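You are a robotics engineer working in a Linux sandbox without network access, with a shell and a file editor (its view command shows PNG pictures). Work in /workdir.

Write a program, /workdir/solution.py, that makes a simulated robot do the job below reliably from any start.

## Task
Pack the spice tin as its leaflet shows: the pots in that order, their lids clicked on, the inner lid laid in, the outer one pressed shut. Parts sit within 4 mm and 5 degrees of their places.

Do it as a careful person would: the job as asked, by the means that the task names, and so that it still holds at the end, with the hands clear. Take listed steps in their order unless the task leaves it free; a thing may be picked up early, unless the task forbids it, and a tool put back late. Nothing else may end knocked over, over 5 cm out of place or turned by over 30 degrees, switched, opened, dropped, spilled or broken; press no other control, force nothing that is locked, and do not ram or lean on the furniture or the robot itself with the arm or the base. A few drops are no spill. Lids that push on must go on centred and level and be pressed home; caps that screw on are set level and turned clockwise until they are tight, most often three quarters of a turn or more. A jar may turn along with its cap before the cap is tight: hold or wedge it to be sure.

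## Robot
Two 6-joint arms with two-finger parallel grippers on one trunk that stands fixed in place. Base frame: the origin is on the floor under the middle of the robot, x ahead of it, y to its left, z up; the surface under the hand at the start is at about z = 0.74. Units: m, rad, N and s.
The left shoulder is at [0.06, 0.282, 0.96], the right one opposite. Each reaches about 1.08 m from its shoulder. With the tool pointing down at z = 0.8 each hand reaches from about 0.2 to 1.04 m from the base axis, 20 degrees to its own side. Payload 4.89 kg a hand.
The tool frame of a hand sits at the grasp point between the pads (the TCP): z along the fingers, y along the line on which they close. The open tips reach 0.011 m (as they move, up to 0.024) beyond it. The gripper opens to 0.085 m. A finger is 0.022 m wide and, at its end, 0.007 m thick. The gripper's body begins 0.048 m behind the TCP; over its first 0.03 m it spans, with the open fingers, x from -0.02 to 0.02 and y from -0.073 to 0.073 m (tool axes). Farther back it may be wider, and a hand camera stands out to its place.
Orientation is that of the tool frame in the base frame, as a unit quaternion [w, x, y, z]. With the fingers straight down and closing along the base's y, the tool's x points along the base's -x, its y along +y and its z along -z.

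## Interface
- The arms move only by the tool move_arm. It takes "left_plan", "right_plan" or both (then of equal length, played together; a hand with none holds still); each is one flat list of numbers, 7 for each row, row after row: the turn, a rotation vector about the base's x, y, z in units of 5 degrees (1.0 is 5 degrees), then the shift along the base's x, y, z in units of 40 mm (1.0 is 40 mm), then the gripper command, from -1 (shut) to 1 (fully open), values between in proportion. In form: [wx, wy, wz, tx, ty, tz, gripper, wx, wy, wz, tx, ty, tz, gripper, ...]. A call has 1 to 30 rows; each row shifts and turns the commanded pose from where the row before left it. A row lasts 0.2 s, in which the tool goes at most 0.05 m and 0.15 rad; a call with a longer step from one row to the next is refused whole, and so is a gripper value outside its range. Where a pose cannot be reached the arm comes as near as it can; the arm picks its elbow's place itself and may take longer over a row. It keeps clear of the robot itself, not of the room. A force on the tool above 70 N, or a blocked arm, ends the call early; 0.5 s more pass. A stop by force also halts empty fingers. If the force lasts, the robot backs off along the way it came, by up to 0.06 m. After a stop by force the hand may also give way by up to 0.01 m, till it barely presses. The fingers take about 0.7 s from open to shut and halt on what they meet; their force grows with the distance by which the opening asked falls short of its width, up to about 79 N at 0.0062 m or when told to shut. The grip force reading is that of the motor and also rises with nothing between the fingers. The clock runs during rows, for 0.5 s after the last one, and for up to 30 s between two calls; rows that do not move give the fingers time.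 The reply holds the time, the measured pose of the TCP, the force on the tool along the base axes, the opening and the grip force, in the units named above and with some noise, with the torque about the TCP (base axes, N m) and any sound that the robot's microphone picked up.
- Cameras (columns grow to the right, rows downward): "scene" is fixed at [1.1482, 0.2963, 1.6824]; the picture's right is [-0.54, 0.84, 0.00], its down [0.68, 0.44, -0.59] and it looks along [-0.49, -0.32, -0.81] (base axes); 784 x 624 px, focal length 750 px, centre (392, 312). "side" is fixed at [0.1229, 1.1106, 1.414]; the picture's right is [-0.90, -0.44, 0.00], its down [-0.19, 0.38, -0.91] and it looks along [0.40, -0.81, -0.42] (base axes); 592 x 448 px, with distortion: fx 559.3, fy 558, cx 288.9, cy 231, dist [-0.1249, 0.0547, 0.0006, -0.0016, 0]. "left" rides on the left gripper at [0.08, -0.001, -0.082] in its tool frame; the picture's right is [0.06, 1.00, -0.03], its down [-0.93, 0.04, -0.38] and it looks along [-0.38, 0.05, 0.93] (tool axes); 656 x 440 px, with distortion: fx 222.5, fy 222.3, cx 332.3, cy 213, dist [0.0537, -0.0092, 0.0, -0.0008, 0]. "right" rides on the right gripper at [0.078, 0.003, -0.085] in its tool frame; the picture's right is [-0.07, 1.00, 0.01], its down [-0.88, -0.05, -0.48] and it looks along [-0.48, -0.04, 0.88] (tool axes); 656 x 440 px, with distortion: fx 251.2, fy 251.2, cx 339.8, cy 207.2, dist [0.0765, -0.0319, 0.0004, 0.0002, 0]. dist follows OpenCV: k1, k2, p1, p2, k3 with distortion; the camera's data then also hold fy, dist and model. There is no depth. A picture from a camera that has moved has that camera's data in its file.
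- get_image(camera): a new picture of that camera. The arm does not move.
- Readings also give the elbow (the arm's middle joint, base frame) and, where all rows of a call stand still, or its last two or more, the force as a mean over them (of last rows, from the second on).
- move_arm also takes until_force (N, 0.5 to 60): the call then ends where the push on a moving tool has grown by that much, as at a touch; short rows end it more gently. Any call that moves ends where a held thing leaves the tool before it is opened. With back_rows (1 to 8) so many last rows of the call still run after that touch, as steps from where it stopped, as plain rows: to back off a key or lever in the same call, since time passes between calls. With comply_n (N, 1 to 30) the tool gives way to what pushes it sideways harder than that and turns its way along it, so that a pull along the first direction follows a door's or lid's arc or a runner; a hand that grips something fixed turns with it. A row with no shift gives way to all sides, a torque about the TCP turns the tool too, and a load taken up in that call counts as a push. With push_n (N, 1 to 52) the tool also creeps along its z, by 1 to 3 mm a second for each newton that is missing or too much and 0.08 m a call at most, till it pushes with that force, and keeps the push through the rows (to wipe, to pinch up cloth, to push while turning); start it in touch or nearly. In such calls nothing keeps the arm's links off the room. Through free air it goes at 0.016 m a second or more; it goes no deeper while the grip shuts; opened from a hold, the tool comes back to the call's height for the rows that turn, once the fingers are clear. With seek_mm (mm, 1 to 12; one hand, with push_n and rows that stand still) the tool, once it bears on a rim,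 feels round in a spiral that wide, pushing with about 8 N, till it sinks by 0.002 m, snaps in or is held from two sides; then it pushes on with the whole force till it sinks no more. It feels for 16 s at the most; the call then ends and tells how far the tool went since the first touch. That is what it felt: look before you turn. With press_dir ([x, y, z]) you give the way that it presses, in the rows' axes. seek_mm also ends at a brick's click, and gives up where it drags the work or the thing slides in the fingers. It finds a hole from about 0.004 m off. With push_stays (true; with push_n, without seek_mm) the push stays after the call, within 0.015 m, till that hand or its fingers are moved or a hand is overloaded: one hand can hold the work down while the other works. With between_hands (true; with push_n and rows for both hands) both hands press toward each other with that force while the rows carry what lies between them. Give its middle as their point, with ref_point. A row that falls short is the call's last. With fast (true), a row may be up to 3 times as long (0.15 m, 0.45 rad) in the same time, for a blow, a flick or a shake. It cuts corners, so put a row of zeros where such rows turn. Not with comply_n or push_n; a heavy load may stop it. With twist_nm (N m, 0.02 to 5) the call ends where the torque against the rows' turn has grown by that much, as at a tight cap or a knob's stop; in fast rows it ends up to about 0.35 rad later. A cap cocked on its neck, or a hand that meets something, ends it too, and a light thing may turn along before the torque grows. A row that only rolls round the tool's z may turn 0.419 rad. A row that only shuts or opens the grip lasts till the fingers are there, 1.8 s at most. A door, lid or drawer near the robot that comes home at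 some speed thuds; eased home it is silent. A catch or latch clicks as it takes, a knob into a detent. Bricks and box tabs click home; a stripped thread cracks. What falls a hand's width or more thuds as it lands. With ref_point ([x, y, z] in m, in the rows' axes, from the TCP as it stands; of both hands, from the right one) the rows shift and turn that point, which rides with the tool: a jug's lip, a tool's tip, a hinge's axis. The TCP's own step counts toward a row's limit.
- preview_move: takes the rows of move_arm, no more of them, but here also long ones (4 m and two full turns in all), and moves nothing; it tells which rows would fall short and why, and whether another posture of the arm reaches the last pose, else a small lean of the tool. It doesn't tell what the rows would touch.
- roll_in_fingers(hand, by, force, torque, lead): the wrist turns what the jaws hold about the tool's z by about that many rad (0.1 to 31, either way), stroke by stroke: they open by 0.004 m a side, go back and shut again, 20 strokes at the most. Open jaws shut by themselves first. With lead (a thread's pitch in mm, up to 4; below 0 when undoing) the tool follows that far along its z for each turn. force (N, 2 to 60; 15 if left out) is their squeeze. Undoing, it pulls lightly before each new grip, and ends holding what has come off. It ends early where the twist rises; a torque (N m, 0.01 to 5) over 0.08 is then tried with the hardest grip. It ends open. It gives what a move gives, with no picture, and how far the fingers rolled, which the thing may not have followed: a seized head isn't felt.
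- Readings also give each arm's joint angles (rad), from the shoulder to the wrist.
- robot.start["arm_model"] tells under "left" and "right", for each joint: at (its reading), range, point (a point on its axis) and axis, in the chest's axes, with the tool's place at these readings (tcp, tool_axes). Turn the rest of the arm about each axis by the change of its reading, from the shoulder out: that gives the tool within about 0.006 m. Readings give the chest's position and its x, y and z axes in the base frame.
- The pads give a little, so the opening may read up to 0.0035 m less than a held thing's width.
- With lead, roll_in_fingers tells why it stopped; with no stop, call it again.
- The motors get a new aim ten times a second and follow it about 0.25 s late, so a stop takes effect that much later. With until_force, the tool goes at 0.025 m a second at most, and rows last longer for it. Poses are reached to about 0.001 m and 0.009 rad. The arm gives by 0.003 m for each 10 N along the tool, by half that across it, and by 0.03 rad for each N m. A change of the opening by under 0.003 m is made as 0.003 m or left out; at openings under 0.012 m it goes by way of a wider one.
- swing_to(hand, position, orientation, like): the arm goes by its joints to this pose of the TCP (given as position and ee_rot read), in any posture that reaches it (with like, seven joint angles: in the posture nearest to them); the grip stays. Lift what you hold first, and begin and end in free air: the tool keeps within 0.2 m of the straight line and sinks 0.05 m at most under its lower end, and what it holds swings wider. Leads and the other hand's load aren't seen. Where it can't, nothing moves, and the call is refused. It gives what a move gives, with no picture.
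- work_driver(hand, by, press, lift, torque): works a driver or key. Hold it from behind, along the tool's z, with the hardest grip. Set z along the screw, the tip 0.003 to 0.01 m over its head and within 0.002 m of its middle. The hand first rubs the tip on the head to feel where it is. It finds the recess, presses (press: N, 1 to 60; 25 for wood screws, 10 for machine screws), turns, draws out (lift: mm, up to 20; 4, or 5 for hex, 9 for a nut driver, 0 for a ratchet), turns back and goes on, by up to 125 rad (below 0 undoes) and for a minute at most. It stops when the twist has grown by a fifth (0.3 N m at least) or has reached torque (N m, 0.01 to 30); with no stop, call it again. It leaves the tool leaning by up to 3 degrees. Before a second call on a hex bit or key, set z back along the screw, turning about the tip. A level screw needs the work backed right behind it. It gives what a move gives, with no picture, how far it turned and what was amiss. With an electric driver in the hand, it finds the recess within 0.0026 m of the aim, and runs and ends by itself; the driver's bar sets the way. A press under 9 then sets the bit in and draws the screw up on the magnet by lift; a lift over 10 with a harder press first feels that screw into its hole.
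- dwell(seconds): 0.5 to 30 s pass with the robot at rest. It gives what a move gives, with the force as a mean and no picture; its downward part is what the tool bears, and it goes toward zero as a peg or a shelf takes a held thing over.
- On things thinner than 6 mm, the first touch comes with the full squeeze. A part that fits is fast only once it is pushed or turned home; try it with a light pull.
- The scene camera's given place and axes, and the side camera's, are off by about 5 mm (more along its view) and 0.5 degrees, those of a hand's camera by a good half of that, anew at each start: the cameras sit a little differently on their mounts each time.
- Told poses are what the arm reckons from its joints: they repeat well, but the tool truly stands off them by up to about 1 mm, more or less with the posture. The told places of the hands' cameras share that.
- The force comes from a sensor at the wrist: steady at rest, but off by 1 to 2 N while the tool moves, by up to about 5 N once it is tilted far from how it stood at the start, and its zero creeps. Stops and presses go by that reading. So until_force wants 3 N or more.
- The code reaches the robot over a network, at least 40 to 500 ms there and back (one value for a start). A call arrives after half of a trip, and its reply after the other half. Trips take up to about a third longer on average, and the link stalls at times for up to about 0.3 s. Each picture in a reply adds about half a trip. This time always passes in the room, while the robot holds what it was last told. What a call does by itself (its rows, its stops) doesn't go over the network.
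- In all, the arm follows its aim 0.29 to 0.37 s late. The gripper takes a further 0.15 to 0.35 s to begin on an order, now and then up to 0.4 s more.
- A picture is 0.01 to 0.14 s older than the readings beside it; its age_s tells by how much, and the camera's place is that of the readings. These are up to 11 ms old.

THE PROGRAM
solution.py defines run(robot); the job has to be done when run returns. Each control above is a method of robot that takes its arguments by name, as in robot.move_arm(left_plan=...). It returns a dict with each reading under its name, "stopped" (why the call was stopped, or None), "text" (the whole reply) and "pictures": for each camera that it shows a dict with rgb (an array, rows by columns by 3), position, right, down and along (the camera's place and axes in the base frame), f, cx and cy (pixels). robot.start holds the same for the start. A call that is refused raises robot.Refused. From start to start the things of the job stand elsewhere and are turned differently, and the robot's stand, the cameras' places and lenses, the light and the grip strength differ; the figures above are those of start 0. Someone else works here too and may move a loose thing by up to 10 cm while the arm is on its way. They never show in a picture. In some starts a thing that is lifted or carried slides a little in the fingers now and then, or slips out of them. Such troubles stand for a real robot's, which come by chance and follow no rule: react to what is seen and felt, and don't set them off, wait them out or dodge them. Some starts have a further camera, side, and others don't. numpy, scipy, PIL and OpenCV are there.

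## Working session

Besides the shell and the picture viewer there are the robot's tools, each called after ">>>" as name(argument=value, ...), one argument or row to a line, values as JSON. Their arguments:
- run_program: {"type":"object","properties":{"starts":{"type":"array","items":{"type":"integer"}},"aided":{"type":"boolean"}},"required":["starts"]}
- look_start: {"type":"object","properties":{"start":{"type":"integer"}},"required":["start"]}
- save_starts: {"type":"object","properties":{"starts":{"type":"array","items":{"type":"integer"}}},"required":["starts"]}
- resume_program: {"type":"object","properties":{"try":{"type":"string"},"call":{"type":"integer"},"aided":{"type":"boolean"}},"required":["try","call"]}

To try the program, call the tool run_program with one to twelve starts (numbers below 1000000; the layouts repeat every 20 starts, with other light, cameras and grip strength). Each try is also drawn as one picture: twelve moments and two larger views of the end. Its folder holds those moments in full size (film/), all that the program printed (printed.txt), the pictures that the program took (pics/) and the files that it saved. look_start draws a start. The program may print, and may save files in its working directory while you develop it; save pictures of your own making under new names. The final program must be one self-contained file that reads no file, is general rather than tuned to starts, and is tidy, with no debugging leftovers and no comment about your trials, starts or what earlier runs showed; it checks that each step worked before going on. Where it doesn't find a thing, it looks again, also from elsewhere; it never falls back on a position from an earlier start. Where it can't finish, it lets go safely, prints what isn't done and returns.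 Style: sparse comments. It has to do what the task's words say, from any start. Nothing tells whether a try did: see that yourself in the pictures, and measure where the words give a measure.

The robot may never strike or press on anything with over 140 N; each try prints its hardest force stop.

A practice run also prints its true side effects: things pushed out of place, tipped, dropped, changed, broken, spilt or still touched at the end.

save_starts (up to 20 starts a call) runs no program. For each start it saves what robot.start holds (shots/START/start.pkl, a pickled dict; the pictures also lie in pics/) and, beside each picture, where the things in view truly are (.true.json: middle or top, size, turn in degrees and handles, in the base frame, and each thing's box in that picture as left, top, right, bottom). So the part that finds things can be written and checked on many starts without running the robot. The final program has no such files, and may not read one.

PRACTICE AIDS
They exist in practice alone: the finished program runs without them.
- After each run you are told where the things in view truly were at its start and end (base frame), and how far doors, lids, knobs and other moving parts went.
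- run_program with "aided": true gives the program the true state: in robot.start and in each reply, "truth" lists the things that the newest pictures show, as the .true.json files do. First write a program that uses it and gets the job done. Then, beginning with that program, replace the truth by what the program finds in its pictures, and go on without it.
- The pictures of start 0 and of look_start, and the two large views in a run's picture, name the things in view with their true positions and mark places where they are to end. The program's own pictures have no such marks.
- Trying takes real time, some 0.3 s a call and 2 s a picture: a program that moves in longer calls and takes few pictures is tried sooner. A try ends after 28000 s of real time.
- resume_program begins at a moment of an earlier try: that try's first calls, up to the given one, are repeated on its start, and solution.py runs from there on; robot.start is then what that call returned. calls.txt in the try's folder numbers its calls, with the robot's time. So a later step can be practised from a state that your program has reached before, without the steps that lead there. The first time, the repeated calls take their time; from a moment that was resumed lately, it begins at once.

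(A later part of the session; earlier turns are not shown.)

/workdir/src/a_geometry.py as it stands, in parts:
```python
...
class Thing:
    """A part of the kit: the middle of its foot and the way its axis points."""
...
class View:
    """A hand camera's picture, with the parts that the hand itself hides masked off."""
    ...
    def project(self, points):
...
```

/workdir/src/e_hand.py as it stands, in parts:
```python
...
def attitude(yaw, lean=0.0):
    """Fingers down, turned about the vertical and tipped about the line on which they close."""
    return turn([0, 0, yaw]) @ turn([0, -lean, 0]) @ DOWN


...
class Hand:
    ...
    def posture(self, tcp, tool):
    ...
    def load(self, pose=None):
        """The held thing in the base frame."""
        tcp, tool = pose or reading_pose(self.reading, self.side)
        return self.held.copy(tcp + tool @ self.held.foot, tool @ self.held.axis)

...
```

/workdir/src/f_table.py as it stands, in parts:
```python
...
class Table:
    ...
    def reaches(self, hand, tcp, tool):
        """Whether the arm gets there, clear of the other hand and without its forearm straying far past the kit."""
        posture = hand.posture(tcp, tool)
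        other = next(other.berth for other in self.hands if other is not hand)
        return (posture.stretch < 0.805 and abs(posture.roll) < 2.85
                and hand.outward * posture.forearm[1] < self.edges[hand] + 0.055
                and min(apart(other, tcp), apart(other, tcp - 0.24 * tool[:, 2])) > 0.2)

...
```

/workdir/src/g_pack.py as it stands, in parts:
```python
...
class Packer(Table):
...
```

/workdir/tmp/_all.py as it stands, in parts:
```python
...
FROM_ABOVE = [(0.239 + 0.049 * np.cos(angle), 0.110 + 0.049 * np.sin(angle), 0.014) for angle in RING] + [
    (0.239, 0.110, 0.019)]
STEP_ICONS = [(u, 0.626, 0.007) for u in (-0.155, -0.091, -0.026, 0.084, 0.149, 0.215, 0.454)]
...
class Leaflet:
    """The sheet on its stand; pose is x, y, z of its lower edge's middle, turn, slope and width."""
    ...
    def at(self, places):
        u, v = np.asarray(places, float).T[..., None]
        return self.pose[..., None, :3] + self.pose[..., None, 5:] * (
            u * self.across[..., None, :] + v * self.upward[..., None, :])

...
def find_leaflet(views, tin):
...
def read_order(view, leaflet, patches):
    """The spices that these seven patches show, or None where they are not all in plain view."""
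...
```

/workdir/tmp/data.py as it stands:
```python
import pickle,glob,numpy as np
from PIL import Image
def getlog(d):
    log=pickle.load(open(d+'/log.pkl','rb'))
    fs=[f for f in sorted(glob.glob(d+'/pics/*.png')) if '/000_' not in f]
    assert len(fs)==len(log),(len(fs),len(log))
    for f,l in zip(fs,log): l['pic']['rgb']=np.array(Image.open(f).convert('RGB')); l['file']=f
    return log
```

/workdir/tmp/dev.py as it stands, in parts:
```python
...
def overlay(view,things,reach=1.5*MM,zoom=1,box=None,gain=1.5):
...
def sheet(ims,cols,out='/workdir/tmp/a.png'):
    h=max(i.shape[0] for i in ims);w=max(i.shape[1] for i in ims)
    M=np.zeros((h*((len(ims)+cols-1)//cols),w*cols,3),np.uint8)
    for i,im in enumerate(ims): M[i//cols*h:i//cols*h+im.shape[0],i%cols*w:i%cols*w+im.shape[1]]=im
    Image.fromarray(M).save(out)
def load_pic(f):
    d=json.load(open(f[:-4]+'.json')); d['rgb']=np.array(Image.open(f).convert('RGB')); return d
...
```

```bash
            if hand.held and hand.gap < hand.held.width - 0.004:
                hand.held = None
            if hand.held:
                self.set_down(hand, hand.tcp)

    def steps(self):
        yield "finding the kit and reading the leaflet", self.get_ready
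        for index in range(len(SPICES)):
            yield f"packing pot {index + 1}", partial(self.pack_pot, index)
        for index in range(len(SPICES)):
            yield f"clicking the lid onto pot {index + 1}", partial(self.cap_pot, index)
        yield "laying the inner lid in", self.lay_inner_lid
        yield "pressing the outer lid shut", self.shut_tin

    def attempt(self, name, step):
        for _ in range(4):
            try:
                self.free_hands()
                step()
                return True
            except Trouble as trouble:
                print(f"{name}: {trouble}")
        return False

    def withdraw(self):
        for hand in self.hands:
            self.travel(hand, hand.berth, DOWN)


def run(robot):
    packer = Packer(robot)
    steps = list(packer.steps())
    while steps and packer.attempt(*steps[0]):
        steps.pop(0)
    packer.attempt("clearing the hands", packer.withdraw)
    print("Not done: " + "; ".join(name for name, _ in steps) if steps else "The tin is packed and shut.")
E
python - <<'E'
s=open('/workdir/src/a_geometry.py').read()
s=s.replace("from collections import namedtuple\n","from collections import namedtuple\nfrom functools import lru_cache, partial\n")
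s=s.replace("def gripper_points","@lru_cache(maxsize=None)\ndef gripper_points")
s=s.replace("box = camera + 0.022","box = np.array(camera) + 0.022")
s=s.replace("        self.error = np.zeros(6)\n","        self.error, self.calibrated = np.zeros(6), False\n").replace("mount.error.any()","mount.calibrated")
s=s.replace("np.array(axis, float)\n\n    def __str__","np.array(axis, float)\n        self.score = 1.0\n\n    def __str__")
s=s.replace('''    @property
    def top(self):''','''    @property
    def width(self):
        return self.shape.grip_width * self.unit

    @property
    def top(self):''')
s=s.replace("Shape(25.5, 8.3, 19.5, 14.0","Shape(25.2, 8.3, 19.5, 13.2").replace("Shape(82.0, 2.8, 15.0, 20.0","Shape(82.2, 3.0, 15.4, 19.5").replace("Shape(87.5, 14.8, 31.0, 24.0","Shape(87.0, 14.8, 31.0, 23.0")
s=s.replace('''    def project(self''','''    def hide_thing(self, thing):
        """Masks off what cannot be seen through: a whole pot, or a big lid's rim."""
        out = heading(np.linspace(0, 2 * np.pi, 37)) @ thing.frame.T
        rim = thing.shape.circles[0]
        inner = (rim.radius - rim.width / 2) * thing.unit if rim.radius > 50 else 0.0
        for i in range(36):
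            self.hide(np.vstack([thing.level(height) + out[i:i + 2] * radius for height in (0, thing.shape.body)
                                 for radius in (inner, thing.radius)]), 2)

    def project(self''')
open('/workdir/src/a_geometry.py','w').write(s)
s=open('/workdir/src/c_find.py').read()
s=s.replace("def spot(view, like, reach, count):","def spot(view, like, reach, count, rise=0.004):").replace("(3 * MM, 2 * MM, MM), rise=0.004,","(3 * MM, 2 * MM, MM), rise=rise,")
open('/workdir/src/c_find.py','w').write(s)
E
cat > src/z_dev.py <<'E'


# ================= DEV =================
import pickle as _pk, time as _time, traceback as _tb
np.set_printoptions(precision=1, suppress=True, linewidth=220)
class _Robot:
    def __init__(s, robot):
        s.r = robot; s.start = robot.start; s.Refused = robot.Refused; s.n = 0; s.truth = robot.start.get('truth', []); s.t = 0; s.log = []; s.calls = open('moves.txt', 'w')
    def move_arm(s, **k):
        r = s.r.move_arm(**k); s.n += 1; s.t = r['time']
        h = 'left' if 'left_plan' in k else 'right'
        p = np.array(k[h + '_plan']).reshape(-1, 7)
        print(s.n, r['time'], h[0], len(p), 'd', p[:, 3:6].sum(0) * 40, 'uf' if 'until_force' in k else '', 'p', np.array(r[h + '_position']) * 1e3, 'F', r[h + '_contact_force'], 'M', r[h + '_moment'], 'gap', r[h + '_finger_gap'], r[h + '_finger_force'], r.get('heard') or '', r['stopped'] or '', file=s.calls, flush=True)
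        if r.get('heard') and 'snap' not in str(r['heard']) or r['stopped'] and 'as much as was asked' not in r['stopped']: print('  !!', s.n, r.get('heard'), r['stopped'])
        return r
    def dwell(s, **k):
        s.n += 1; return s.r.dwell(**k)
    def get_image(s, camera):
        r = s.r.get_image(camera=camera); s.n += 1; s.truth = r.get('truth', [])
        h = [h for h in _P.hands if h.side == camera][0]
        s.log.append(dict(n=s.n, hand=camera, truth=s.truth, gap=h.gap, state=_state()))
        return r
def _state():
    d = lambda t: None if t is None else (t.kind, t.foot.copy(), t.unit, t.axis.copy(), t.spice)
    return dict(mat=_P.mat, unit=_P.unit, tin=d(_P.tin), leaflet=_P.leaflet and _P.leaflet.pose, outline=_P.mat_outline, tones=dict(_P.tones), order=_P.order,
                **{k: [d(t) for t in getattr(_P, k)] for k in ('loose', 'packed', 'fitted')},
                hands={h.side: dict(place=h.mount.place, axes=h.mount.axes, error=h.mount.error.copy(), cal=h.mount.calibrated, held=d(h.held), edge=_P.edges[h], berth=h.berth, lane=h.lane) for h in _P.hands})
def _err(t):
    c = [x for x in _R.truth if (t.spice + ' ' in x['name'] if t.spice else t.kind + '$' in x['name'] + '$')]
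    if not c: return ''
    mid = t.level(t.shape.height / 2); x = min(c, key=lambda x: np.linalg.norm(x['centre'] - mid))
    return 'err%s tilt %.0f/%s' % ((mid - x['centre']) * 1e3, t.tilt, x['tilt'])
def _wrap(cls, name, after=None, before=None):
    f = getattr(cls, name)
    def g(self, *a, **k):
        b = before(self, *a, **k) if before else None
        r = f(self, *a, **k)
        if after: after(self, r, b, *a, **k)
        return r
    setattr(cls, name, g)
def _init(s, r, b, *a):
    global _P; _P = s
_wrap(Packer, '__init__', _init)
_wrap(Packer, 'attempt', before=lambda s, name, step: print('==', name, 'call', _R.n, 't', _R.t))
_wrap(Packer, 'guess_scale', lambda s, r, b, v: print('  scale %.3f mat %.4f' % (s.unit * 1e3, s.mat)))
_wrap(Packer, 'take_stock', lambda s, r, b, v: print('  stock', [(str(t), round(t.score, 2)) for t in s.things], [round(float(e), 3) for e in s.edges.values()]))
_wrap(Packer, 'calibrate', lambda s, r, b, h, v: print('  calib', h.side, 'k %.4f mat %.4f' % (s.unit * 1e3, s.mat), h.mount.axes @ h.mount.error[:3] * 1e3, [(round(x['size'][0] / .172, 3), x['foot_top_z'][0]) for x in _R.start.get('truth', []) if 'spice tin' in x['name']]))
_wrap(Packer, 'read_leaflet', lambda s, r, b: print('  order', r))
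_wrap(Packer, 'measure', lambda s, r, b, t, g: print('  measure', _R.n, t, g.hand.side, 'lean %.0f yaw %.0f' % (np.degrees(g.lean), np.degrees(g.yaw)), r and (r.foot * 1e3), r and _err(r)))
_wrap(Packer, 'take', lambda s, r, b, t, g: print('  took gap-w %.1f F %s dz %.1f' % ((g.hand.gap - t.width) * 1e3, g.hand.reading[g.hand.side + '_finger_force'], (t.foot[2] - s.mat) * 1e3)))
_wrap(Packer, 'check_load', lambda s, r, b, h, v: h.held and print('  load', _R.n, 'sup %.2f' % b[1], 'change', (h.held.foot - b[0].foot) * 1e3, np.degrees(h.held.axis - b[0].axis)[:2], _err(h.load((v.tcp, v.tool)))), lambda s, h, v: (h.held.copy(), support(v, h.load((v.tcp, v.tool)))[0]))
_wrap(Packer, 'track_tin', lambda s, r, b, v: print('  tin', _R.n, r, 'moved', (s.tin.foot - b)[:2] * 1e3, 'sup %.2f %.2f' % support(v, s.tin), _err(s.tin)[:19], 'pots', ' '.join('%.1f/%.0f' % (apart(p.foot, s.slot(i)) * 1e3, support(v, p)[0] * 100) for i, p in enumerate(s.packed))), lambda s, v: s.tin.foot.copy())
_wrap(Packer, 'lower', lambda s, r, b, h, tcp, *a: print('  lower', _R.n, 'over %.1f' % (r * 1e3), 'off', (h.tcp - tcp)[:2] * 1e3))
_wrap(Packer, 'press', lambda s, r, b, h: print('  press', r, 'calls', _R.n - b[1], 'moved', (h.tcp - b[0]) * 1e3), lambda s, h: (h.tcp, _R.n))
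_run = run
def run(robot):
    global _R
    _R = _Robot(robot); t0 = _time.process_time()
    try: _run(_R)
    except Exception: print(_tb.format_exc())
    print('cpu %.0f calls %d time %s' % (_time.process_time() - t0, _R.n, _R.t))
    _pk.dump(_R.log, open('log.pkl', 'wb'))
E
cat > build.sh <<'E'
#!/bin/bash
cd /workdir
if [ "$1" = dev ]; then cat src/[a-z]_*.py > solution.py; else cat src/[a-y]_*.py > solution.py; fi
python -c "import ast;ast.parse(open('/workdir/solution.py').read())" && wc -l solution.py
E
chmod +x build.sh; ./build.sh dev; python -c "
import pickle;d=pickle.load(open('/workdir/shots/0/start.pkl','rb'));print(d.keys())"
```

```text
1273 solution.py
dict_keys(['stopped', 'text', 'time', 'left_position', 'left_ee_rot', 'left_contact_force', 'left_moment', 'left_finger_gap', 'left_finger_force', 'left_joint angles', 'left_elbow', 'right_position', 'right_ee_rot', 'right_contact_force', 'right_moment', 'right_finger_gap', 'right_finger_force', 'right_joint angles', 'right_elbow', 'chest position', 'chest axes', 'pictures', 'arm_model'])
```

>>> run_program(
  starts=[0,2],
  aided=true,
)

```text
start 0: the program ran to its end; ended at 436 s after 187 calls; force stops 0; side effects: none; picture: runs/010_start0/film.png
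truly, at the start (base frame, m): round steel spice tin middle [0.737, 0.034, 0.783], turned 80.0 degrees; orange lentil pot middle [0.58, 0.061, 0.766], turned 93.0 degrees; red chilli pot middle [0.589, -0.101, 0.766], turned 93.0 degrees; brown cumin pot middle [0.729, -0.122, 0.766], turned 93.0 degrees; green cardamom pot middle [0.546, -0.046, 0.766], turned -140.0 degrees; black mustard pot middle [0.562, 0.144, 0.766], turned 76.0 degrees; yellow turmeric pot middle [0.809, 0.166, 0.766], turned -51.0 degrees; white salt pot middle [0.723, 0.195, 0.766], turned 137.0 degrees; clear inner lid middle [0.725, 0.325, 0.757], turned -1.0 degrees; clear pot lid middle [0.806, -0.118, 0.759], turned 1.0 degrees; clear pot lid middle [0.555, 0.238, 0.759], turned 150.0 degrees; clear pot lid middle [0.607, -0.187, 0.759], turned 18.0 degrees; clear pot lid middle [0.553, 0.301, 0.759], turned -48.0 degrees; clear pot lid middle [0.578, -0.273, 0.759], turned 1.0 degrees; clear pot lid middle [0.544, 0.363, 0.759], turned -101.0 degrees; clear pot lid middle [0.611, -0.355, 0.759], turned -169.0 degrees
truly, at the end (base frame, m): round steel spice tin middle [0.737, 0.034, 0.783], turned 80.0 degrees; orange lentil pot middle [0.58, 0.061, 0.766], turned 93.0 degrees; red chilli pot middle [0.589, -0.101, 0.766], turned 93.0 degrees; brown cumin pot middle [0.73, -0.122, 0.766], turned 93.0 degrees; green cardamom pot middle [0.546, -0.046, 0.766], turned -140.0 degrees; black mustard pot middle [0.562, 0.144, 0.766], turned 76.0 degrees; yellow turmeric pot middle [0.809, 0.166, 0.766], turned -51.0 degrees; white salt pot middle [0.723, 0.195, 0.766], turned 137.0 degrees; clear inner lid middle [0.725, 0.325, 0.757], turned -1.0 degrees; clear pot lid middle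 [0.806, -0.118, 0.759], turned 1.0 degrees; clear pot lid middle [0.555, 0.238, 0.759], turned 150.0 degrees; clear pot lid middle [0.607, -0.187, 0.759], turned 18.0 degrees; clear pot lid middle [0.553, 0.301, 0.759], turned -48.0 degrees; clear pot lid middle [0.578, -0.273, 0.759], turned 1.0 degrees; clear pot lid middle [0.544, 0.363, 0.759], turned -101.0 degrees; clear pot lid middle [0.611, -0.355, 0.759], turned -169.0 degrees
left k 0.9982 mat 0.7496 [ 2.  -2.3 -5.7] [(1.0, 0.749)]
  calib right k 1.0003 mat 0.7491 [-0.6 -1.2 -1.3] [(1.0, 0.749)]
finding the kit and reading the leaflet: the leaflet could not be read
  scale 1.001 mat 0.7493
  stock [('brown pot', 0.98), ('yellow pot', 0.87), ('white pot', 0.77), ('orange pot', np.float64(0.59)), ('red pot', 0.98), ('green pot', 0.95), ('black pot', 0.9), ('pot lid', 0.7), ('pot lid', 0.71), ('pot lid', 0.52), ('outer lid', 0.68), ('pot lid', 0.84), ('pot lid', 0.69), ('pot lid', 0.55), ('inner lid', np.float64(0.68)), ('pot lid', 0.56), ('tin', 0.42)] [0.38, 0.407]
  calib left k 0.9990 mat 0.7494 [ 2.2 -2.2 -5.8] [(1.0, 0.749)]
  calib right k 0.9999 mat 0.7491 [-0.4 -1.1 -0.9] [(1.0, 0.749)]
finding the kit and reading the leaflet: the leaflet could not be read
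  scale 1.002 mat 0.7488
  stock [('brown pot', 0.95), ('yellow pot', 0.94), ('white pot', 0.76), ('orange pot', np.float64(0.61)), ('red pot', 1.0), ('green pot', 0.99), ('black pot', 0.92), ('pot lid', 0.65), ('pot lid', 0.59), ('pot lid', 0.58), ('outer lid', 0.61), ('pot lid', 0.81), ('pot lid', 0.69), ('pot lid', 0.44), ('inner lid', np.float64(0.67)), ('pot lid', 0.58), ('tin', 0.42)] [0.38, 0.408]
  calib left k 0.9996 mat 0.7494 [ 2.  -2.3 -6.1] [(1.0, 0.749)]
  calib right k 1.0012 mat 0.7492 [-0.3 -1.  -1.2] [(1.0, 0.749)]
finding the kit and reading the leaflet: the leaflet could not be read
  scale 1.001 mat 0.7497
  stock [('brown pot', 0.97), ('yellow pot', 0.91), ('white pot', 0.81), ('orange pot', np.float64(0.58)), ('red pot', 1.0), ('green pot', 0.99), ('black pot', 0.98), ('pot lid', 0.67), ('pot lid', 0.58), ('pot lid', 0.61), ('outer lid', 0.67), ('pot lid', 0.82), ('pot lid', 0.7), ('pot lid', 0.48), ('inner lid', np.float64(0.68)), ('pot lid', 0.58), ('tin', 0.4)] [0.38, 0.407]
  calib left k 0.9993 mat 0.7493 [ 2.4 -2.3 -5.5] [(1.0, 0.749)]
  calib right k 1.0007 mat 0.7490 [-0.7 -1.2 -1.2] [(1.0, 0.749)]
finding the kit and reading the leaflet: the leaflet could not be read
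== clearing the hands call 185 t 429.8
Not done: finding the kit and reading the leaflet; packing pot 1; packing pot 2; packing pot 3; packing pot 4; packing pot 5; packing pot 6; packing pot 7; clicking the lid onto pot 1; clicking the lid onto pot 2; clicking the lid onto pot 3; clicking the lid onto pot 4; clicking the lid onto pot 5; clicking the lid onto pot 6; clicking the lid onto pot 7; laying the inner lid in; pressing the outer lid shut
cpu 88 calls 187 time 436.1

start 2: the program ran to its end; ended at 683 s after 394 calls; force stops 0; side effects: none; picture: runs/010_start2/film.png
truly, at the start (base frame, m): round steel spice tin middle [0.697, -0.14, 0.791], turned 89.0 degrees; yellow turmeric pot middle [0.524, -0.07, 0.773], turned 133.0 degrees; green cardamom pot middle [0.466, 0.027, 0.769], turned -102.0 degrees; black mustard pot middle [0.501, -0.239, 0.773], turned 86.0 degrees; red chilli pot middle [0.652, 0.024, 0.773], turned -142.0 degrees; brown cumin pot middle [0.741, 0.03, 0.773], turned 51.0 degrees; orange lentil pot middle [0.629, -0.281, 0.773], turned 9.0 degrees; white salt pot middle [0.447, -0.147, 0.763], turned 177.0 degrees; clear inner lid middle [0.695, 0.18, 0.764], turned 1.0 degrees; clear pot lid middle [0.737, -0.272, 0.766], turned 98.0 degrees; clear pot lid middle [0.542, 0.123, 0.766], turned -147.0 degrees; clear pot lid middle [0.523, -0.304, 0.766], turned 102.0 degrees; clear pot lid middle [0.547, 0.189, 0.766], turned -59.0 degrees; clear pot lid middle [0.506, -0.387, 0.766], turned -144.0 degrees; clear pot lid middle [0.525, 0.29, 0.766], turned 53.0 degrees; clear pot lid middle [0.49, -0.462, 0.766], turned 115.0 degrees
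truly, at the end (base frame, m): round steel spice tin middle [0.699, -0.14, 0.791], turned 89.0 degrees; yellow turmeric pot middle [0.726, -0.092, 0.777], turned 164.0 degrees; green cardamom pot middle [0.753, -0.14, 0.777], turned -133.0 degrees; black mustard pot middle [0.726, -0.188, 0.777], turned 22.0 degrees; red chilli pot middle [0.673, -0.185, 0.777], turned 68.0 degrees; brown cumin pot middle [0.646, -0.139, 0.777], turned 21.0 degrees; orange lentil pot middle [0.673, -0.093, 0.777], turned 113.0 degrees; white salt pot middle [0.7, -0.139, 0.777], turned 177.0 degrees; clear inner lid middle [0.699, -0.14, 0.817], turned -14.0 degrees; clear pot lid middle [0.726, -0.188, 0.798], turned 83.0 degrees; clear pot lid middle [0.726, -0.092, 0.798], turned -88.0 degrees; clear pot lid middle [0.753, -0.14, 0.798], turned 118.0 degrees; clear pot lid middle [0.673, -0.093, 0.798], turned 61.0 degrees; clear pot lid middle [0.646, -0.139, 0.798], turned 20.0 degrees; clear pot lid middle [0.7, -0.139, 0.798], turned -21.0 degrees; clear pot lid middle [0.673, -0.185, 0.798], turned 40.0 degrees
rr[-0.3 -0.8  0.8] tilt 0/0
  tin 277 True moved [-0.1 -0.4] sup 0.35 0.55 err[ 0.2  0.1 -0.4] pots 0.8/66 0.4/71 0.8/79 0.4/90 1.3/84 1.0/74 1.2/46
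  lower 281 over 0.8 off [ 0.1 -0.4]
  press True calls 4 moved [ 1.2 -0.6 -1.3]
== clicking the lid onto pot 5 call 287 t 488.9
  measure 292 pot lid right lean 0 yaw -15 [ 506.3 -386.4  756.2] err[0.3 0.6 0.1] tilt 0/0
  took gap-w -0.1 F 56.0 dz -0.1
  load 300 sup 0.19 change [0. 0. 0.] [0. 0.] err[-0.3  0.4  0.2] tilt 0/0
  tin 300 True moved [ 0.4 -0.1] sup 0.79 0.60 err[-0.4 -0.  -0.4] pots 0.8/49 0.2/55 0.9/55 1.5/88 1.0/89 0.6/82 1.3/51
  lower 304 over 1.0 off [0.4 0.1]
  press True calls 3 moved [ 0.7  0.4 -1.3]
== clicking the lid onto pot 6 call 309 t 529.5
  measure 313 pot lid right lean 0 yaw -30 [ 489.4 -462.3  756.9] err[-0.6 -0.3  0.8] tilt 0/0
  took gap-w -0.1 F 55.6 dz -0.2
  load 321 sup 0.22 change [-1.  -0.4  0.1] [ 0.3 -0.4] err[-0.9 -0.7  0.1] tilt 0/0
  tin 321 True moved [0.4 0.2] sup 0.80 0.60 err[ 0.   0.2 -0.4] pots 1.3/79 0.1/73 0.6/34 1.5/74 2.0/88 0.8/86 1.8/52
  lower 325 over 0.6 off [ 0.8 -0. ]
  press True calls 3 moved [ 0.2  0.5 -1.2]
== clicking the lid onto pot 7 call 330 t 567.6
  measure 334 pot lid right lean 0 yaw 45 [524.5 290.1 756.8] err[-0.5  0.1  0.7] tilt 0/0
  took gap-w -0.1 F 55.7 dz 0.2
  load 342 sup 0.30 change [0. 0. 0.] [0. 0.] err[-0.8 -0.3 -0.2] tilt 0/0
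  tin 342 True moved [ 0.2 -0.2] sup 0.65 0.60 err[ 0.2 -0.  -0.4] pots 1.3/76 0.4/86 0.8/88 1.5/74 1.9/86 2.5/79 0.9/67
  lower 346 over 0.8 off [-0.2  0.2]
  press True calls 3 moved [ 0.5  0.1 -1.3]
== laying the inner lid in call 351 t 606.2
  measure 356 inner lid left lean 0 yaw -15 [695.  179.7 755.9] err[ 0.  -0.3 -0.3] tilt 0/0
  took gap-w -0.3 F 55.8 dz -0.7
  load 364 sup 0.52 change [-0.1  0.3  0.1] [ 0. -0.] err[-0.8 -0.1 -0.4] tilt 0/0
  tin 364 True moved [0.  0.2] sup 0.21 0.57 err[ 0.2  0.2 -0.4] pots 0.8/80 0.7/89 0.9/87 1.6/82 2.0/58 2.4/68 1.0/67
  lower 368 over -1.1 off [ 0.2 -0.4]
== pressing the outer lid shut call 370 t 640.9
  measure 375 outer lid right lean 0 yaw -15 [ 673.2 -439.6  756.8] 
  took gap-w 0.3 F 56.3 dz -0.1
  load 383 sup 0.33 change [ 0.4 -0.1 -0.8] [ 0.2 -0. ] 
  tin 383 True moved [ 0.  -0.3] sup 0.43 0.56 err[ 0.3 -0.2 -0.4] pots 1.1/60 0.4/59 0.9/46 1.4/76 1.8/87 2.3/80 2.8/22
  lower 387 over 1.6 off [ 0.  -0.2]
  press True calls 3 moved [-0.3  0.3 -1.2]
== clearing the hands call 392 t 678.9
The tin is packed and shut.
cpu 26 calls 394 time 683.4
```

View /workdir/runs/010_start2/film.png

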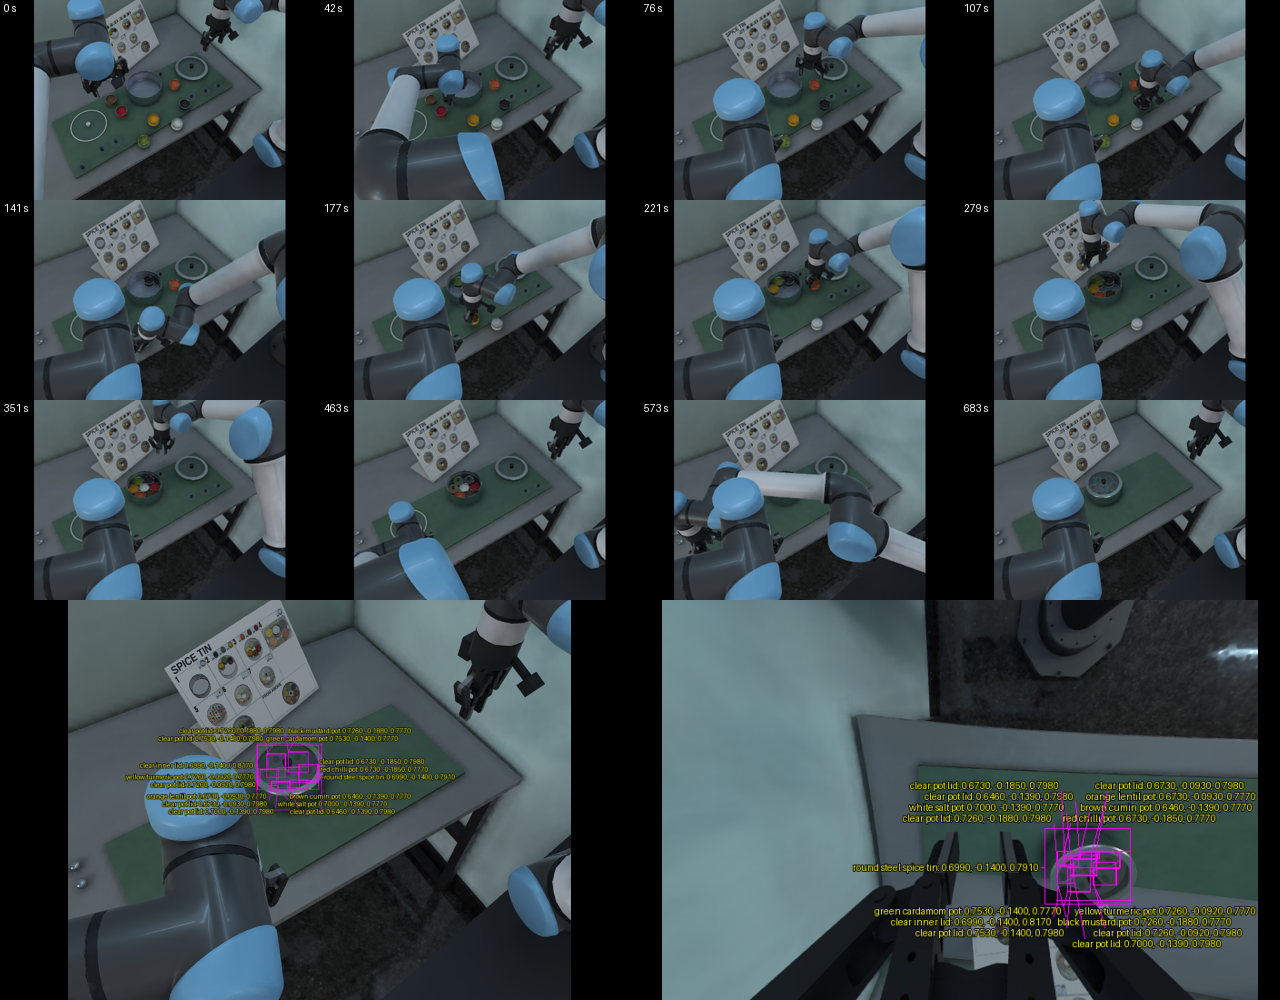

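```bash
cd /workdir && head -66 runs/010_start2/printed.txt | cut -c1-150 | grep -v stock; ls runs/010_start0/pics/*.png | sed -n 17,24p
```

```text
== finding the kit and reading the leaflet call 0 t 0
  scale 1.016 mat 0.7521
  calib left k 1.0129 mat 0.7558 [ 2.2 -0.9 -3.1] [(1.017, 0.756)]
  calib right k 1.0146 mat 0.7563 [ 4.  -1.2 -1.4] [(1.017, 0.756)]
  order ['black', 'green', 'yellow', 'orange', 'brown', 'red', 'white']
== packing pot 1 call 41 t 95.9
  measure 45 black pot right lean 0 yaw 0 [ 500.5 -238.5  756.2] err[-0.5  0.5  0.2] tilt 0/0
  took gap-w -0.4 F 21.4 dz -0.0
  load 53 sup 0.79 change [-0.3 -0.2  0. ] [0.3 0.1] err[-0.3 -0.8  0.2] tilt 0/0
  tin 53 True moved [-2.6 -1.2] sup 0.72 0.62 err[-0.3 -0.  -0.4] pots 
  lower 58 over -0.1 off [-0.2  0. ]
  tin 62 True moved [ 0.  -0.1] sup 0.73 0.78 err[-0.3 -0.2 -0.4] pots 0.4/89
== packing pot 2 call 62 t 130.2
  measure 66 green pot right lean 0 yaw 30 [469.5  27.1 752. ] err[-0.6 -0.1 -0.6] tilt 14/14
  took gap-w -1.6 F 16.8 dz -4.3
  load 74 sup 0.67 change [-0.3 -0.7  0.2] [-0.   0.9] err[ 0.6 -0.2 -0.3] tilt 1/1
  tin 74 True moved [0.3 0.2] sup 0.77 0.63 err[ 0.1  0.1 -0.4] pots 0.2/86
  lower 79 over 5.5 off [ 0.3 -0.1]
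  tin 83 True moved [-0.6  0.2] sup 0.70 0.78 err[-0.5  0.3 -0.4] pots 0.2/91 0.6/96
== packing pot 3 call 83 t 163.8
  measure 87 yellow pot right lean 0 yaw 30 [523.8 -70.1 756.6] err[-0.2 -0.1  0.6] tilt 0/0
  took gap-w -1.6 F 15.9 dz 0.3
  !! 94 None stopped in row 5 (right hand): the held thing left the tool; the commanded pose is now the measured one
packing pot 3: the right hand stopped in row 5 (right hand): the held thing left the tool; the commanded pose is now the measured one
  measure 100 yellow pot right lean 0 yaw 30 [523.4 -62.6 756.1] err[-0.6  0.4  0. ] tilt 0/0
  took gap-w -2.0 F 16.6 dz -0.2
  load 108 sup 0.60 change [-0.4 -0.3 -1.3] [1.4 0.3] err[0.  0.3 1.4] tilt 1/0
  tin 108 True moved [0.4 0.1] sup 0.78 0.63 err[-0.1  0.3 -0.4] pots 0.1/89 0.5/93
  lower 113 over 6.5 off [0.5 0.1]
  tin 117 True moved [-0.3 -0.2] sup 0.79 0.79 err[-0.4  0.1 -0.4] pots 0.1/96 0.2/95 0.2/89
== packing pot 4 call 117 t 212.2
  measure 121 orange pot right lean 0 yaw 15 [ 628.7 -280.9  756.7] err[-0.3  0.1  0.7] tilt 0/0
  took gap-w -0.4 F 22.0 dz 0.4
  load 129 sup 0.43 change [-1.1 -0.5  0.5] [0.5 0.2] err[-0.5  0.3 -0.2] tilt 0/0
  tin 129 True moved [0.1 0.1] sup 0.73 0.62 err[-0.3  0.2 -0.4] pots 0.1/74 0.1/93 0.1/88
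  lower 134 over 5.3 off [0.1 0. ]
  tin 138 True moved [ 0.1 -0.2] sup 0.74 0.78 err[-0.2  0.  -0.4] pots 0.1/77 0.3/89 0.5/91 0.8/88
== packing pot 5 call 138 t 246.0
  measure 142 brown pot right lean 0 yaw 30 [740.9  29.8 756.7] err[-0.1 -0.2  0.7] tilt 0/0
  took gap-w -0.7 F 20.1 dz 0.5
  load 150 sup 0.48 change [-0.1 -0.8 -0.6] [-0.1  0.9] err[ 0.1 -0.4  0.9] tilt 1/0
  tin 150 True moved [0.  0.1] sup 0.73 0.61 err[-0.2  0.1 -0.4] pots 0.2/87 0.2/93 0.5/89 0.4/84
  lower 155 over 5.0 off [0.4 0.1]
  tin 159 True moved [0.1 0.1] sup 0.73 0.77 err[-0.   0.2 -0.4] pots 0.2/85 0.3/98 0.3/84 0.3/84 0.9/85
== packing pot 6 call 159 t 279.2
  measure 163 red pot right lean 0 yaw 30 [651.9  23.8 756.7] err[-0.1 -0.2  0.6] tilt 0/0
  took gap-w -0.7 F 17.3 dz 0.4
  load 171 sup 0.69 change [-0.8  0.   0.5] [ 0.2 -0.3] err[-0.1 -0.4  0.2] tilt 0/0
  tin 171 True moved [-0.5 -0.2] sup 0.75 0.63 err[-0.5  0.  -0.4] pots 0.4/88 0.1/85 0.6/54 0.3/79 1.3/90
  lower 176 over 5.2 off [0.6 0.3]
  tin 180 True moved [-0.1  0.2] sup 0.80 0.77 err[-0.6  0.3 -0.4] pots 0.4/89 0.1/88 0.6/65 0.3/83 1.3/92 1.0/86
== packing pot 7 call 180 t 313.4
  measure 184 white pot right lean 0 yaw 15 [ 446.1 -146.6  746.9] err[-0.9  0.4  0.8] tilt 0/0
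  took gap-w -1.3 F 16.0 dz -9.4
  load 192 sup 0.53 change [0. 0. 0.] [0. 0.] err[-0.   0.4  0.4] tilt 0/0
  tin 192 True moved [0.5 0.3] sup 0.78 0.63 err[-0.1  0.6 -0.4] pots 0.2/90 0.3/92 0.4/89 0.3/77 0.9/80 0.8/75
  lower 197 over 4.8 off [0.2 0.4]
  tin 201 True moved [-0.1 -0.4] sup 0.74 0.78 err[-0.1  0.2 -0.4] pots 0.2/89 0.2/97 0.4/89 0.3/90 0.9/80 0.7/86 1.2/76
== clicking the lid onto pot 1 call 201 t 348.3
  measure 205 pot lid right lean 0 yaw -45 [ 737.1 -271.5  756.9] err[0.1 0.5 0.8] tilt 0/0
  took gap-w -0.1 F 56.1 dz 0.0
  load 213 sup 0.35 change [ 1.7  0.2 -1.5] [-0.3 -0.1] err[-1.2  1.2  1.6] tilt 0/0
  tin 213 True moved [-0.4  0.2] sup 0.82 0.59 err[-0.5  0.3 -0.4] pots 0.4/92 0.1/93 0.6/81 0.2/86 1.1/85 0.7/90 1.1/52
  lower 217 over 2.3 off [ 0.  -0.2]
  press True calls 3 moved [ 0.5  0.8 -1.2]
runs/010_start0/pics/043_right.png
runs/010_start0/pics/046_right.png
runs/010_start0/pics/054_right.png
runs/010_start0/pics/057_right.png
runs/010_start0/pics/059_right.png
runs/010_start0/pics/062_right.png
runs/010_start0/pics/064_right.png
runs/010_start0/pics/067_right.png
```

```bash
cd /workdir && cat >> tmp/dev.py <<'E'
class Fake:
    class Refused(Exception): pass
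    def __init__(s,n): s.start=pickle.load(open(f'/workdir/shots/{n%20}/start.pkl','rb'))
def logs(d): return {l['n']:l for l in pickle.load(open(f'/workdir/runs/{d}/log.pkl','rb'))}
def restore(d,n):
    l=logs(d)[n]; st=l['state']; P=Packer(Fake(int(d.split('start')[1])))
    mk=lambda t: None if t is None else Thing(*t)
    P.mat,P.unit,P.tin,P.mat_outline,P.tones,P.order=st['mat'],st['unit'],mk(st['tin']),st['outline'],st['tones'],st['order']
    P.leaflet=None if st['leaflet'] is None else Leaflet(st['leaflet'])
    for k in('loose','packed','fitted'): setattr(P,k,[mk(t) for t in st[k]])
    for h in P.hands:
        x=st['hands'][h.side]; h.mount.place,h.mount.axes,h.mount.error,h.mount.calibrated,h.held,P.edges[h],h.berth,h.lane=x['place'],x['axes'],x['error'],x['cal'],mk(x['held']),x['edge'],x['berth'],x['lane']
    h=[h for h in P.hands if h.side==l['hand']][0]
    return P,h,View(load_pic(f'/workdir/runs/{d}/pics/{n:03d}_{h.side}.png'),h.mount,l['gap']),l['truth']
E
cat > tmp/t.py <<'E'
exec(open('/workdir/tmp/dev.py').read())
print(list(logs('010_start0'))[:22])
P,h,v,T=restore('010_start0',41)
print(P.leaflet.pose,P.edges.values())
for distance, shift in ((0.3, 0.1), (0.27, 0.2), (0.33, 0.0), (0.25, 0.15)):
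    target = P.leaflet.at([(shift, 0.36)])[0]; tool = attitude(P.leaflet.pose[3], np.radians(45))
    for hand in P.hands:
        tcp = target - distance * tool @ hand.mount.axes @ [0, -0.33, 0.94] - tool @ hand.mount.place
        print(hand.side,tcp,hand.posture(tcp,tool),P.reaches(hand,tcp,tool),hand.berth)
E
python tmp/t.py; sed -n '/^9[0-5] /p' runs/010_start2/moves.txt | cut -c1-170; sed -n '/^21[5-9] /p;/^22[0-2] /p' runs/010_start2/moves.txt | cut -c1-150
```

```text
[3, 5, 7, 10, 12, 14, 16, 18, 20, 22, 29, 31, 33, 35, 41, 43, 45, 47, 49, 51, 53, 56]
90 172.5 r 3 d [  0.1   0.  -12. ] uf p [523.4 -69.9 805.6] F [0.2, -0.4, 0.4] M [0.04, 0.01, 0.0] gap 0.0667 0.0  
91 173.7 r 2 d [0. 0. 0.]  p [523.3 -69.9 805.5] F [-0.1, -0.4, 0.6] M [0.06, -0.02, 0.02] gap 0.0667 0.1  
92 175.7 r 4 d [0. 0. 0.]  p [523.2 -69.9 805.6] F [-0.3, -0.5, 0.3] M [0.06, -0.04, 0.01] gap 0.0512 16.9  
93 177.0 r 3 d [ 0.1 -0.  15. ]  p [523.8 -70.  820.7] F [0.2, 0.1, -0.4] M [-0.02, 0.01, 0.0] gap 0.0512 15.9  
94 178.9 r 9 d [211.7  -6.4  71.6]  p [613.4 -72.7 892.1] F [0.0, -0.4, 0.7] M [0.07, 0.01, 0.0] gap 0.0484 0.0  stopped in row 5 (right hand): the held thing left the to
95 181.0 r 7 d [-19.7 -64.9  97.2]  p [ 593.6 -137.8  989.4] F [-0.1, 0.4, 0.3] M [-0.06, -0.02, 0.01] gap 0.0484 0.2  
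215 369.5 r 4 d [ -0.   -0.  -40.7]  p [ 724.5 -188.5  835.6] F [0.2, 0.1, 0.5] M [0.0, 0.01, 0.01] gap 0.0133 55.6  
216 370.7 r 2 d [-0.  0.  0.]  p [ 724.5 -188.5  835.6] F [0.5, 0.2, 0.7] M [-0.03, 0.06, 0.01] gap 0.0133 55.9  
217 372.9 r 10 d [ -0.   0. -20.] uf p [ 724.4 -188.5  824. ] F [0.5, 0.3, 1.8] M [-0.04, 0.05, 0.01] gap 0.0133 55.8  stopped in row 8 (right hand): 
218 374.4 r 4 d [ 0.  0. -5.]  p [ 724.8 -188.3  823.6] F [-0.9, 0.0, 10.9] M [-0.01, 0.13, 0.0] gap 0.0133 55.4  
219 376.2 r 5 d [-0.2 -0.  -5. ]  p [ 724.8 -187.9  822.6] F [-2.8, -1.0, 20.2] M [0.01, 0.3, 0.01] gap 0.0133 55.0 snap 
220 377.6 r 3 d [0.6 0.6 8.6]  p [ 724.9 -187.7  822.8] F [0.5, 0.1, 1.7] M [0.02, 0.07, -0.01] gap 0.0133 55.4  
221 379.3 r 4 d [0. 0. 0.]  p [ 725.  -187.7  822.9] F [0.6, 0.4, 1.2] M [-0.06, 0.07, 0.0] gap 0.0183 0.0  
222 380.9 r 4 d [ 0.  0. 20.]  p [ 724.8 -187.6  842.7] F [0.2, 0.2, 0.3] M [-0.04, 0.01, 0.0] gap 0.0183 0.0  Traceback (most recent call last):
  File "/workdir/tmp/t.py", line 3, in <module>
    P,h,v,T=restore('010_start0',41)
            ~~~~~~~^^^^^^^^^^^^^^^^^
  File "<string>", line 75, in restore
  File "<string>", line 48, in load_pic
FileNotFoundError: [Errno 2] No such file or directory: '/workdir/runs/010_start0/pics/041_right.json'
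```

```bash
cd /workdir && head -8 runs/010_start0/calls.txt | cut -c1-120; sed -n 14,22p runs/010_start0/calls.txt | cut -c1-120; python - <<'E'
s=open('/workdir/tmp/dev.py').read()
s=s.replace("load_pic(f'/workdir/runs/{d}/pics/{n:03d}_{h.side}.png')","load_pic(picfile(d,n))")
s+='''
def picfile(d,n):
    fs=sorted([f for f in glob.glob(f'/workdir/runs/{d}/pics/*.png') if '/000_' not in f],key=lambda f:int(f.split('/')[-1].split('_')[0]))
    ks=list(logs(d)); assert len(ks)==len(fs),(len(ks),len(fs))
    return fs[ks.index(n)]
logs=lru_cache(None)(logs)
'''
open('/workdir/tmp/dev.py','w').write(s)
E
sed -i 's/,41)/,35)/' tmp/t.py; python tmp/t.py; ls runs/010_start2/pics/*.png | wc -l
```

```text
1 2.7 s move_arm
2 4.1 s move_arm
3 4.4 s get_image
4 6.1 s move_arm
5 6.4 s get_image
6 8.1 s move_arm
7 8.4 s get_image
8 11.5 s move_arm
14 17.8 s get_image
15 35.5 s move_arm
16 35.8 s get_image
17 40.3 s move_arm
18 40.6 s get_image
19 45.1 s move_arm
20 45.4 s get_image
21 47.1 s move_arm
22 47.3 s get_image
[3, 5, 7, 10, 12, 14, 16, 18, 20, 22, 29, 31, 33, 35, 41, 43, 45, 47, 49, 51, 53, 56]
[ 0.92 -0.04  0.74 -0.09  1.04  0.44] dict_values([np.float64(0.379170403346922), np.float64(0.4076102408737468)])
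right [ 0.87 -0.08  1.05] Posture(bearing=np.float64(0.3262474176537736), forearm=array([ 0.67, -0.21,  1.15]), stretch=np.float64(0.673734498040213), roll=np.float64(0.3018779323304299)) True [ 0.39 -0.28  1.1 ]
left [ 0.89 -0.09  1.08] Posture(bearing=np.float64(-0.48288809750805006), forearm=array([0.72, 0.08, 1.18]), stretch=np.float64(0.7726910907227739), roll=np.float64(-0.2861543873890782)) True [0.39 0.29 1.1 ]
right [ 0.89 -0.12  1.03] Posture(bearing=np.float64(0.25632824454929926), forearm=array([ 0.68, -0.26,  1.13]), stretch=np.float64(0.6665019486457202), roll=np.float64(0.2487765928581675)) True [ 0.39 -0.28  1.1 ]
left [ 0.91 -0.14  1.06] Posture(bearing=np.float64(-0.5190659102892164), forearm=array([0.74, 0.03, 1.16]), stretch=np.float64(0.8075490904205036), roll=np.float64(-0.3139718486650388)) False [0.39 0.29 1.1 ]
right [ 0.85 -0.03  1.07] Posture(bearing=np.float64(0.3961066414891674), forearm=array([ 0.66, -0.17,  1.17]), stretch=np.float64(0.6846401078616329), roll=np.float64(0.3564429818561728)) True [ 0.39 -0.28  1.1 ]
left [ 0.87 -0.05  1.1 ] Posture(bearing=np.float64(-0.44303448744133667), forearm=array([0.69, 0.12, 1.2 ]), stretch=np.float64(0.7396995616978368), roll=np.float64(-0.2559521009084048)) True [0.39 0.29 1.1 ]
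right [ 0.91 -0.1   1.02] Posture(bearing=np.float64(0.2759820848673412), forearm=array([ 0.7 , -0.24,  1.12]), stretch=np.float64(0.687870518306203), roll=np.float64(0.2635663424635445)) True [ 0.39 -0.28  1.1 ]
left [ 0.92 -0.11  1.05] Posture(bearing=np.float64(-0.4881443315209696), forearm=array([0.75, 0.05, 1.15]), stretch=np.float64(0.8049153179201168), roll=np.float64(-0.2901712885614568)) True [0.39 0.29 1.1 ]
77
```

```bash
cd /workdir && sed -n 23,44p runs/010_start0/calls.txt | tr '\n' ';'; cat > tmp/t.py <<'E'
exec(open('/workdir/tmp/dev.py').read())
ims=[]
for n in (41,43,45):
    P,h,v,T=restore('010_start0',n); print(picfile('010_start0',n))
    sc,L=find_leaflet([v],P.tin); print(sc,L.pose,read_order(v,L,FROM_ABOVE),read_order(v,L,STEP_ICONS))
    im=overlay(v,[],gain=1.1)
    for p in FROM_ABOVE+STEP_ICONS: cv2.circle(im,tuple(v.project(L.at([p[:2]]))[0].astype(int)),2,(255,0,255),-1)
    ims.append(im)
sheet(ims,3)
E
python tmp/t.py
```

```text
23 54.5 s move_arm;24 58.3 s move_arm;25 60.7 s move_arm;26 62.3 s move_arm;27 65.5 s move_arm;28 69.4 s move_arm;29 69.6 s get_image;30 74.2 s move_arm;31 74.4 s get_image;32 79.0 s move_arm;33 79.2 s get_image;34 81.0 s move_arm;35 81.2 s get_image;36 88.3 s move_arm;37 92.1 s move_arm;38 95.1 s move_arm;39 96.7 s move_arm;40 99.3 s move_arm;41 99.6 s get_image;42 102.0 s move_arm;43 102.2 s get_image;44 104.8 s move_arm;/workdir/runs/010_start0/pics/054_right.png
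0.7733373481968046 [ 0.92 -0.04  0.75 -0.09  1.05  0.43] None ['brown', 'red', 'orange', 'yellow', 'black', 'green', 'white']
/workdir/runs/010_start0/pics/057_right.png
0.7366356788241346 [ 0.92 -0.04  0.75 -0.09  1.05  0.43] None None
/workdir/runs/010_start0/pics/059_right.png
0.7901683988319304 [ 0.92 -0.04  0.75 -0.09  1.05  0.43] None ['brown', 'red', 'orange', 'yellow', 'black', 'green', 'white']
```

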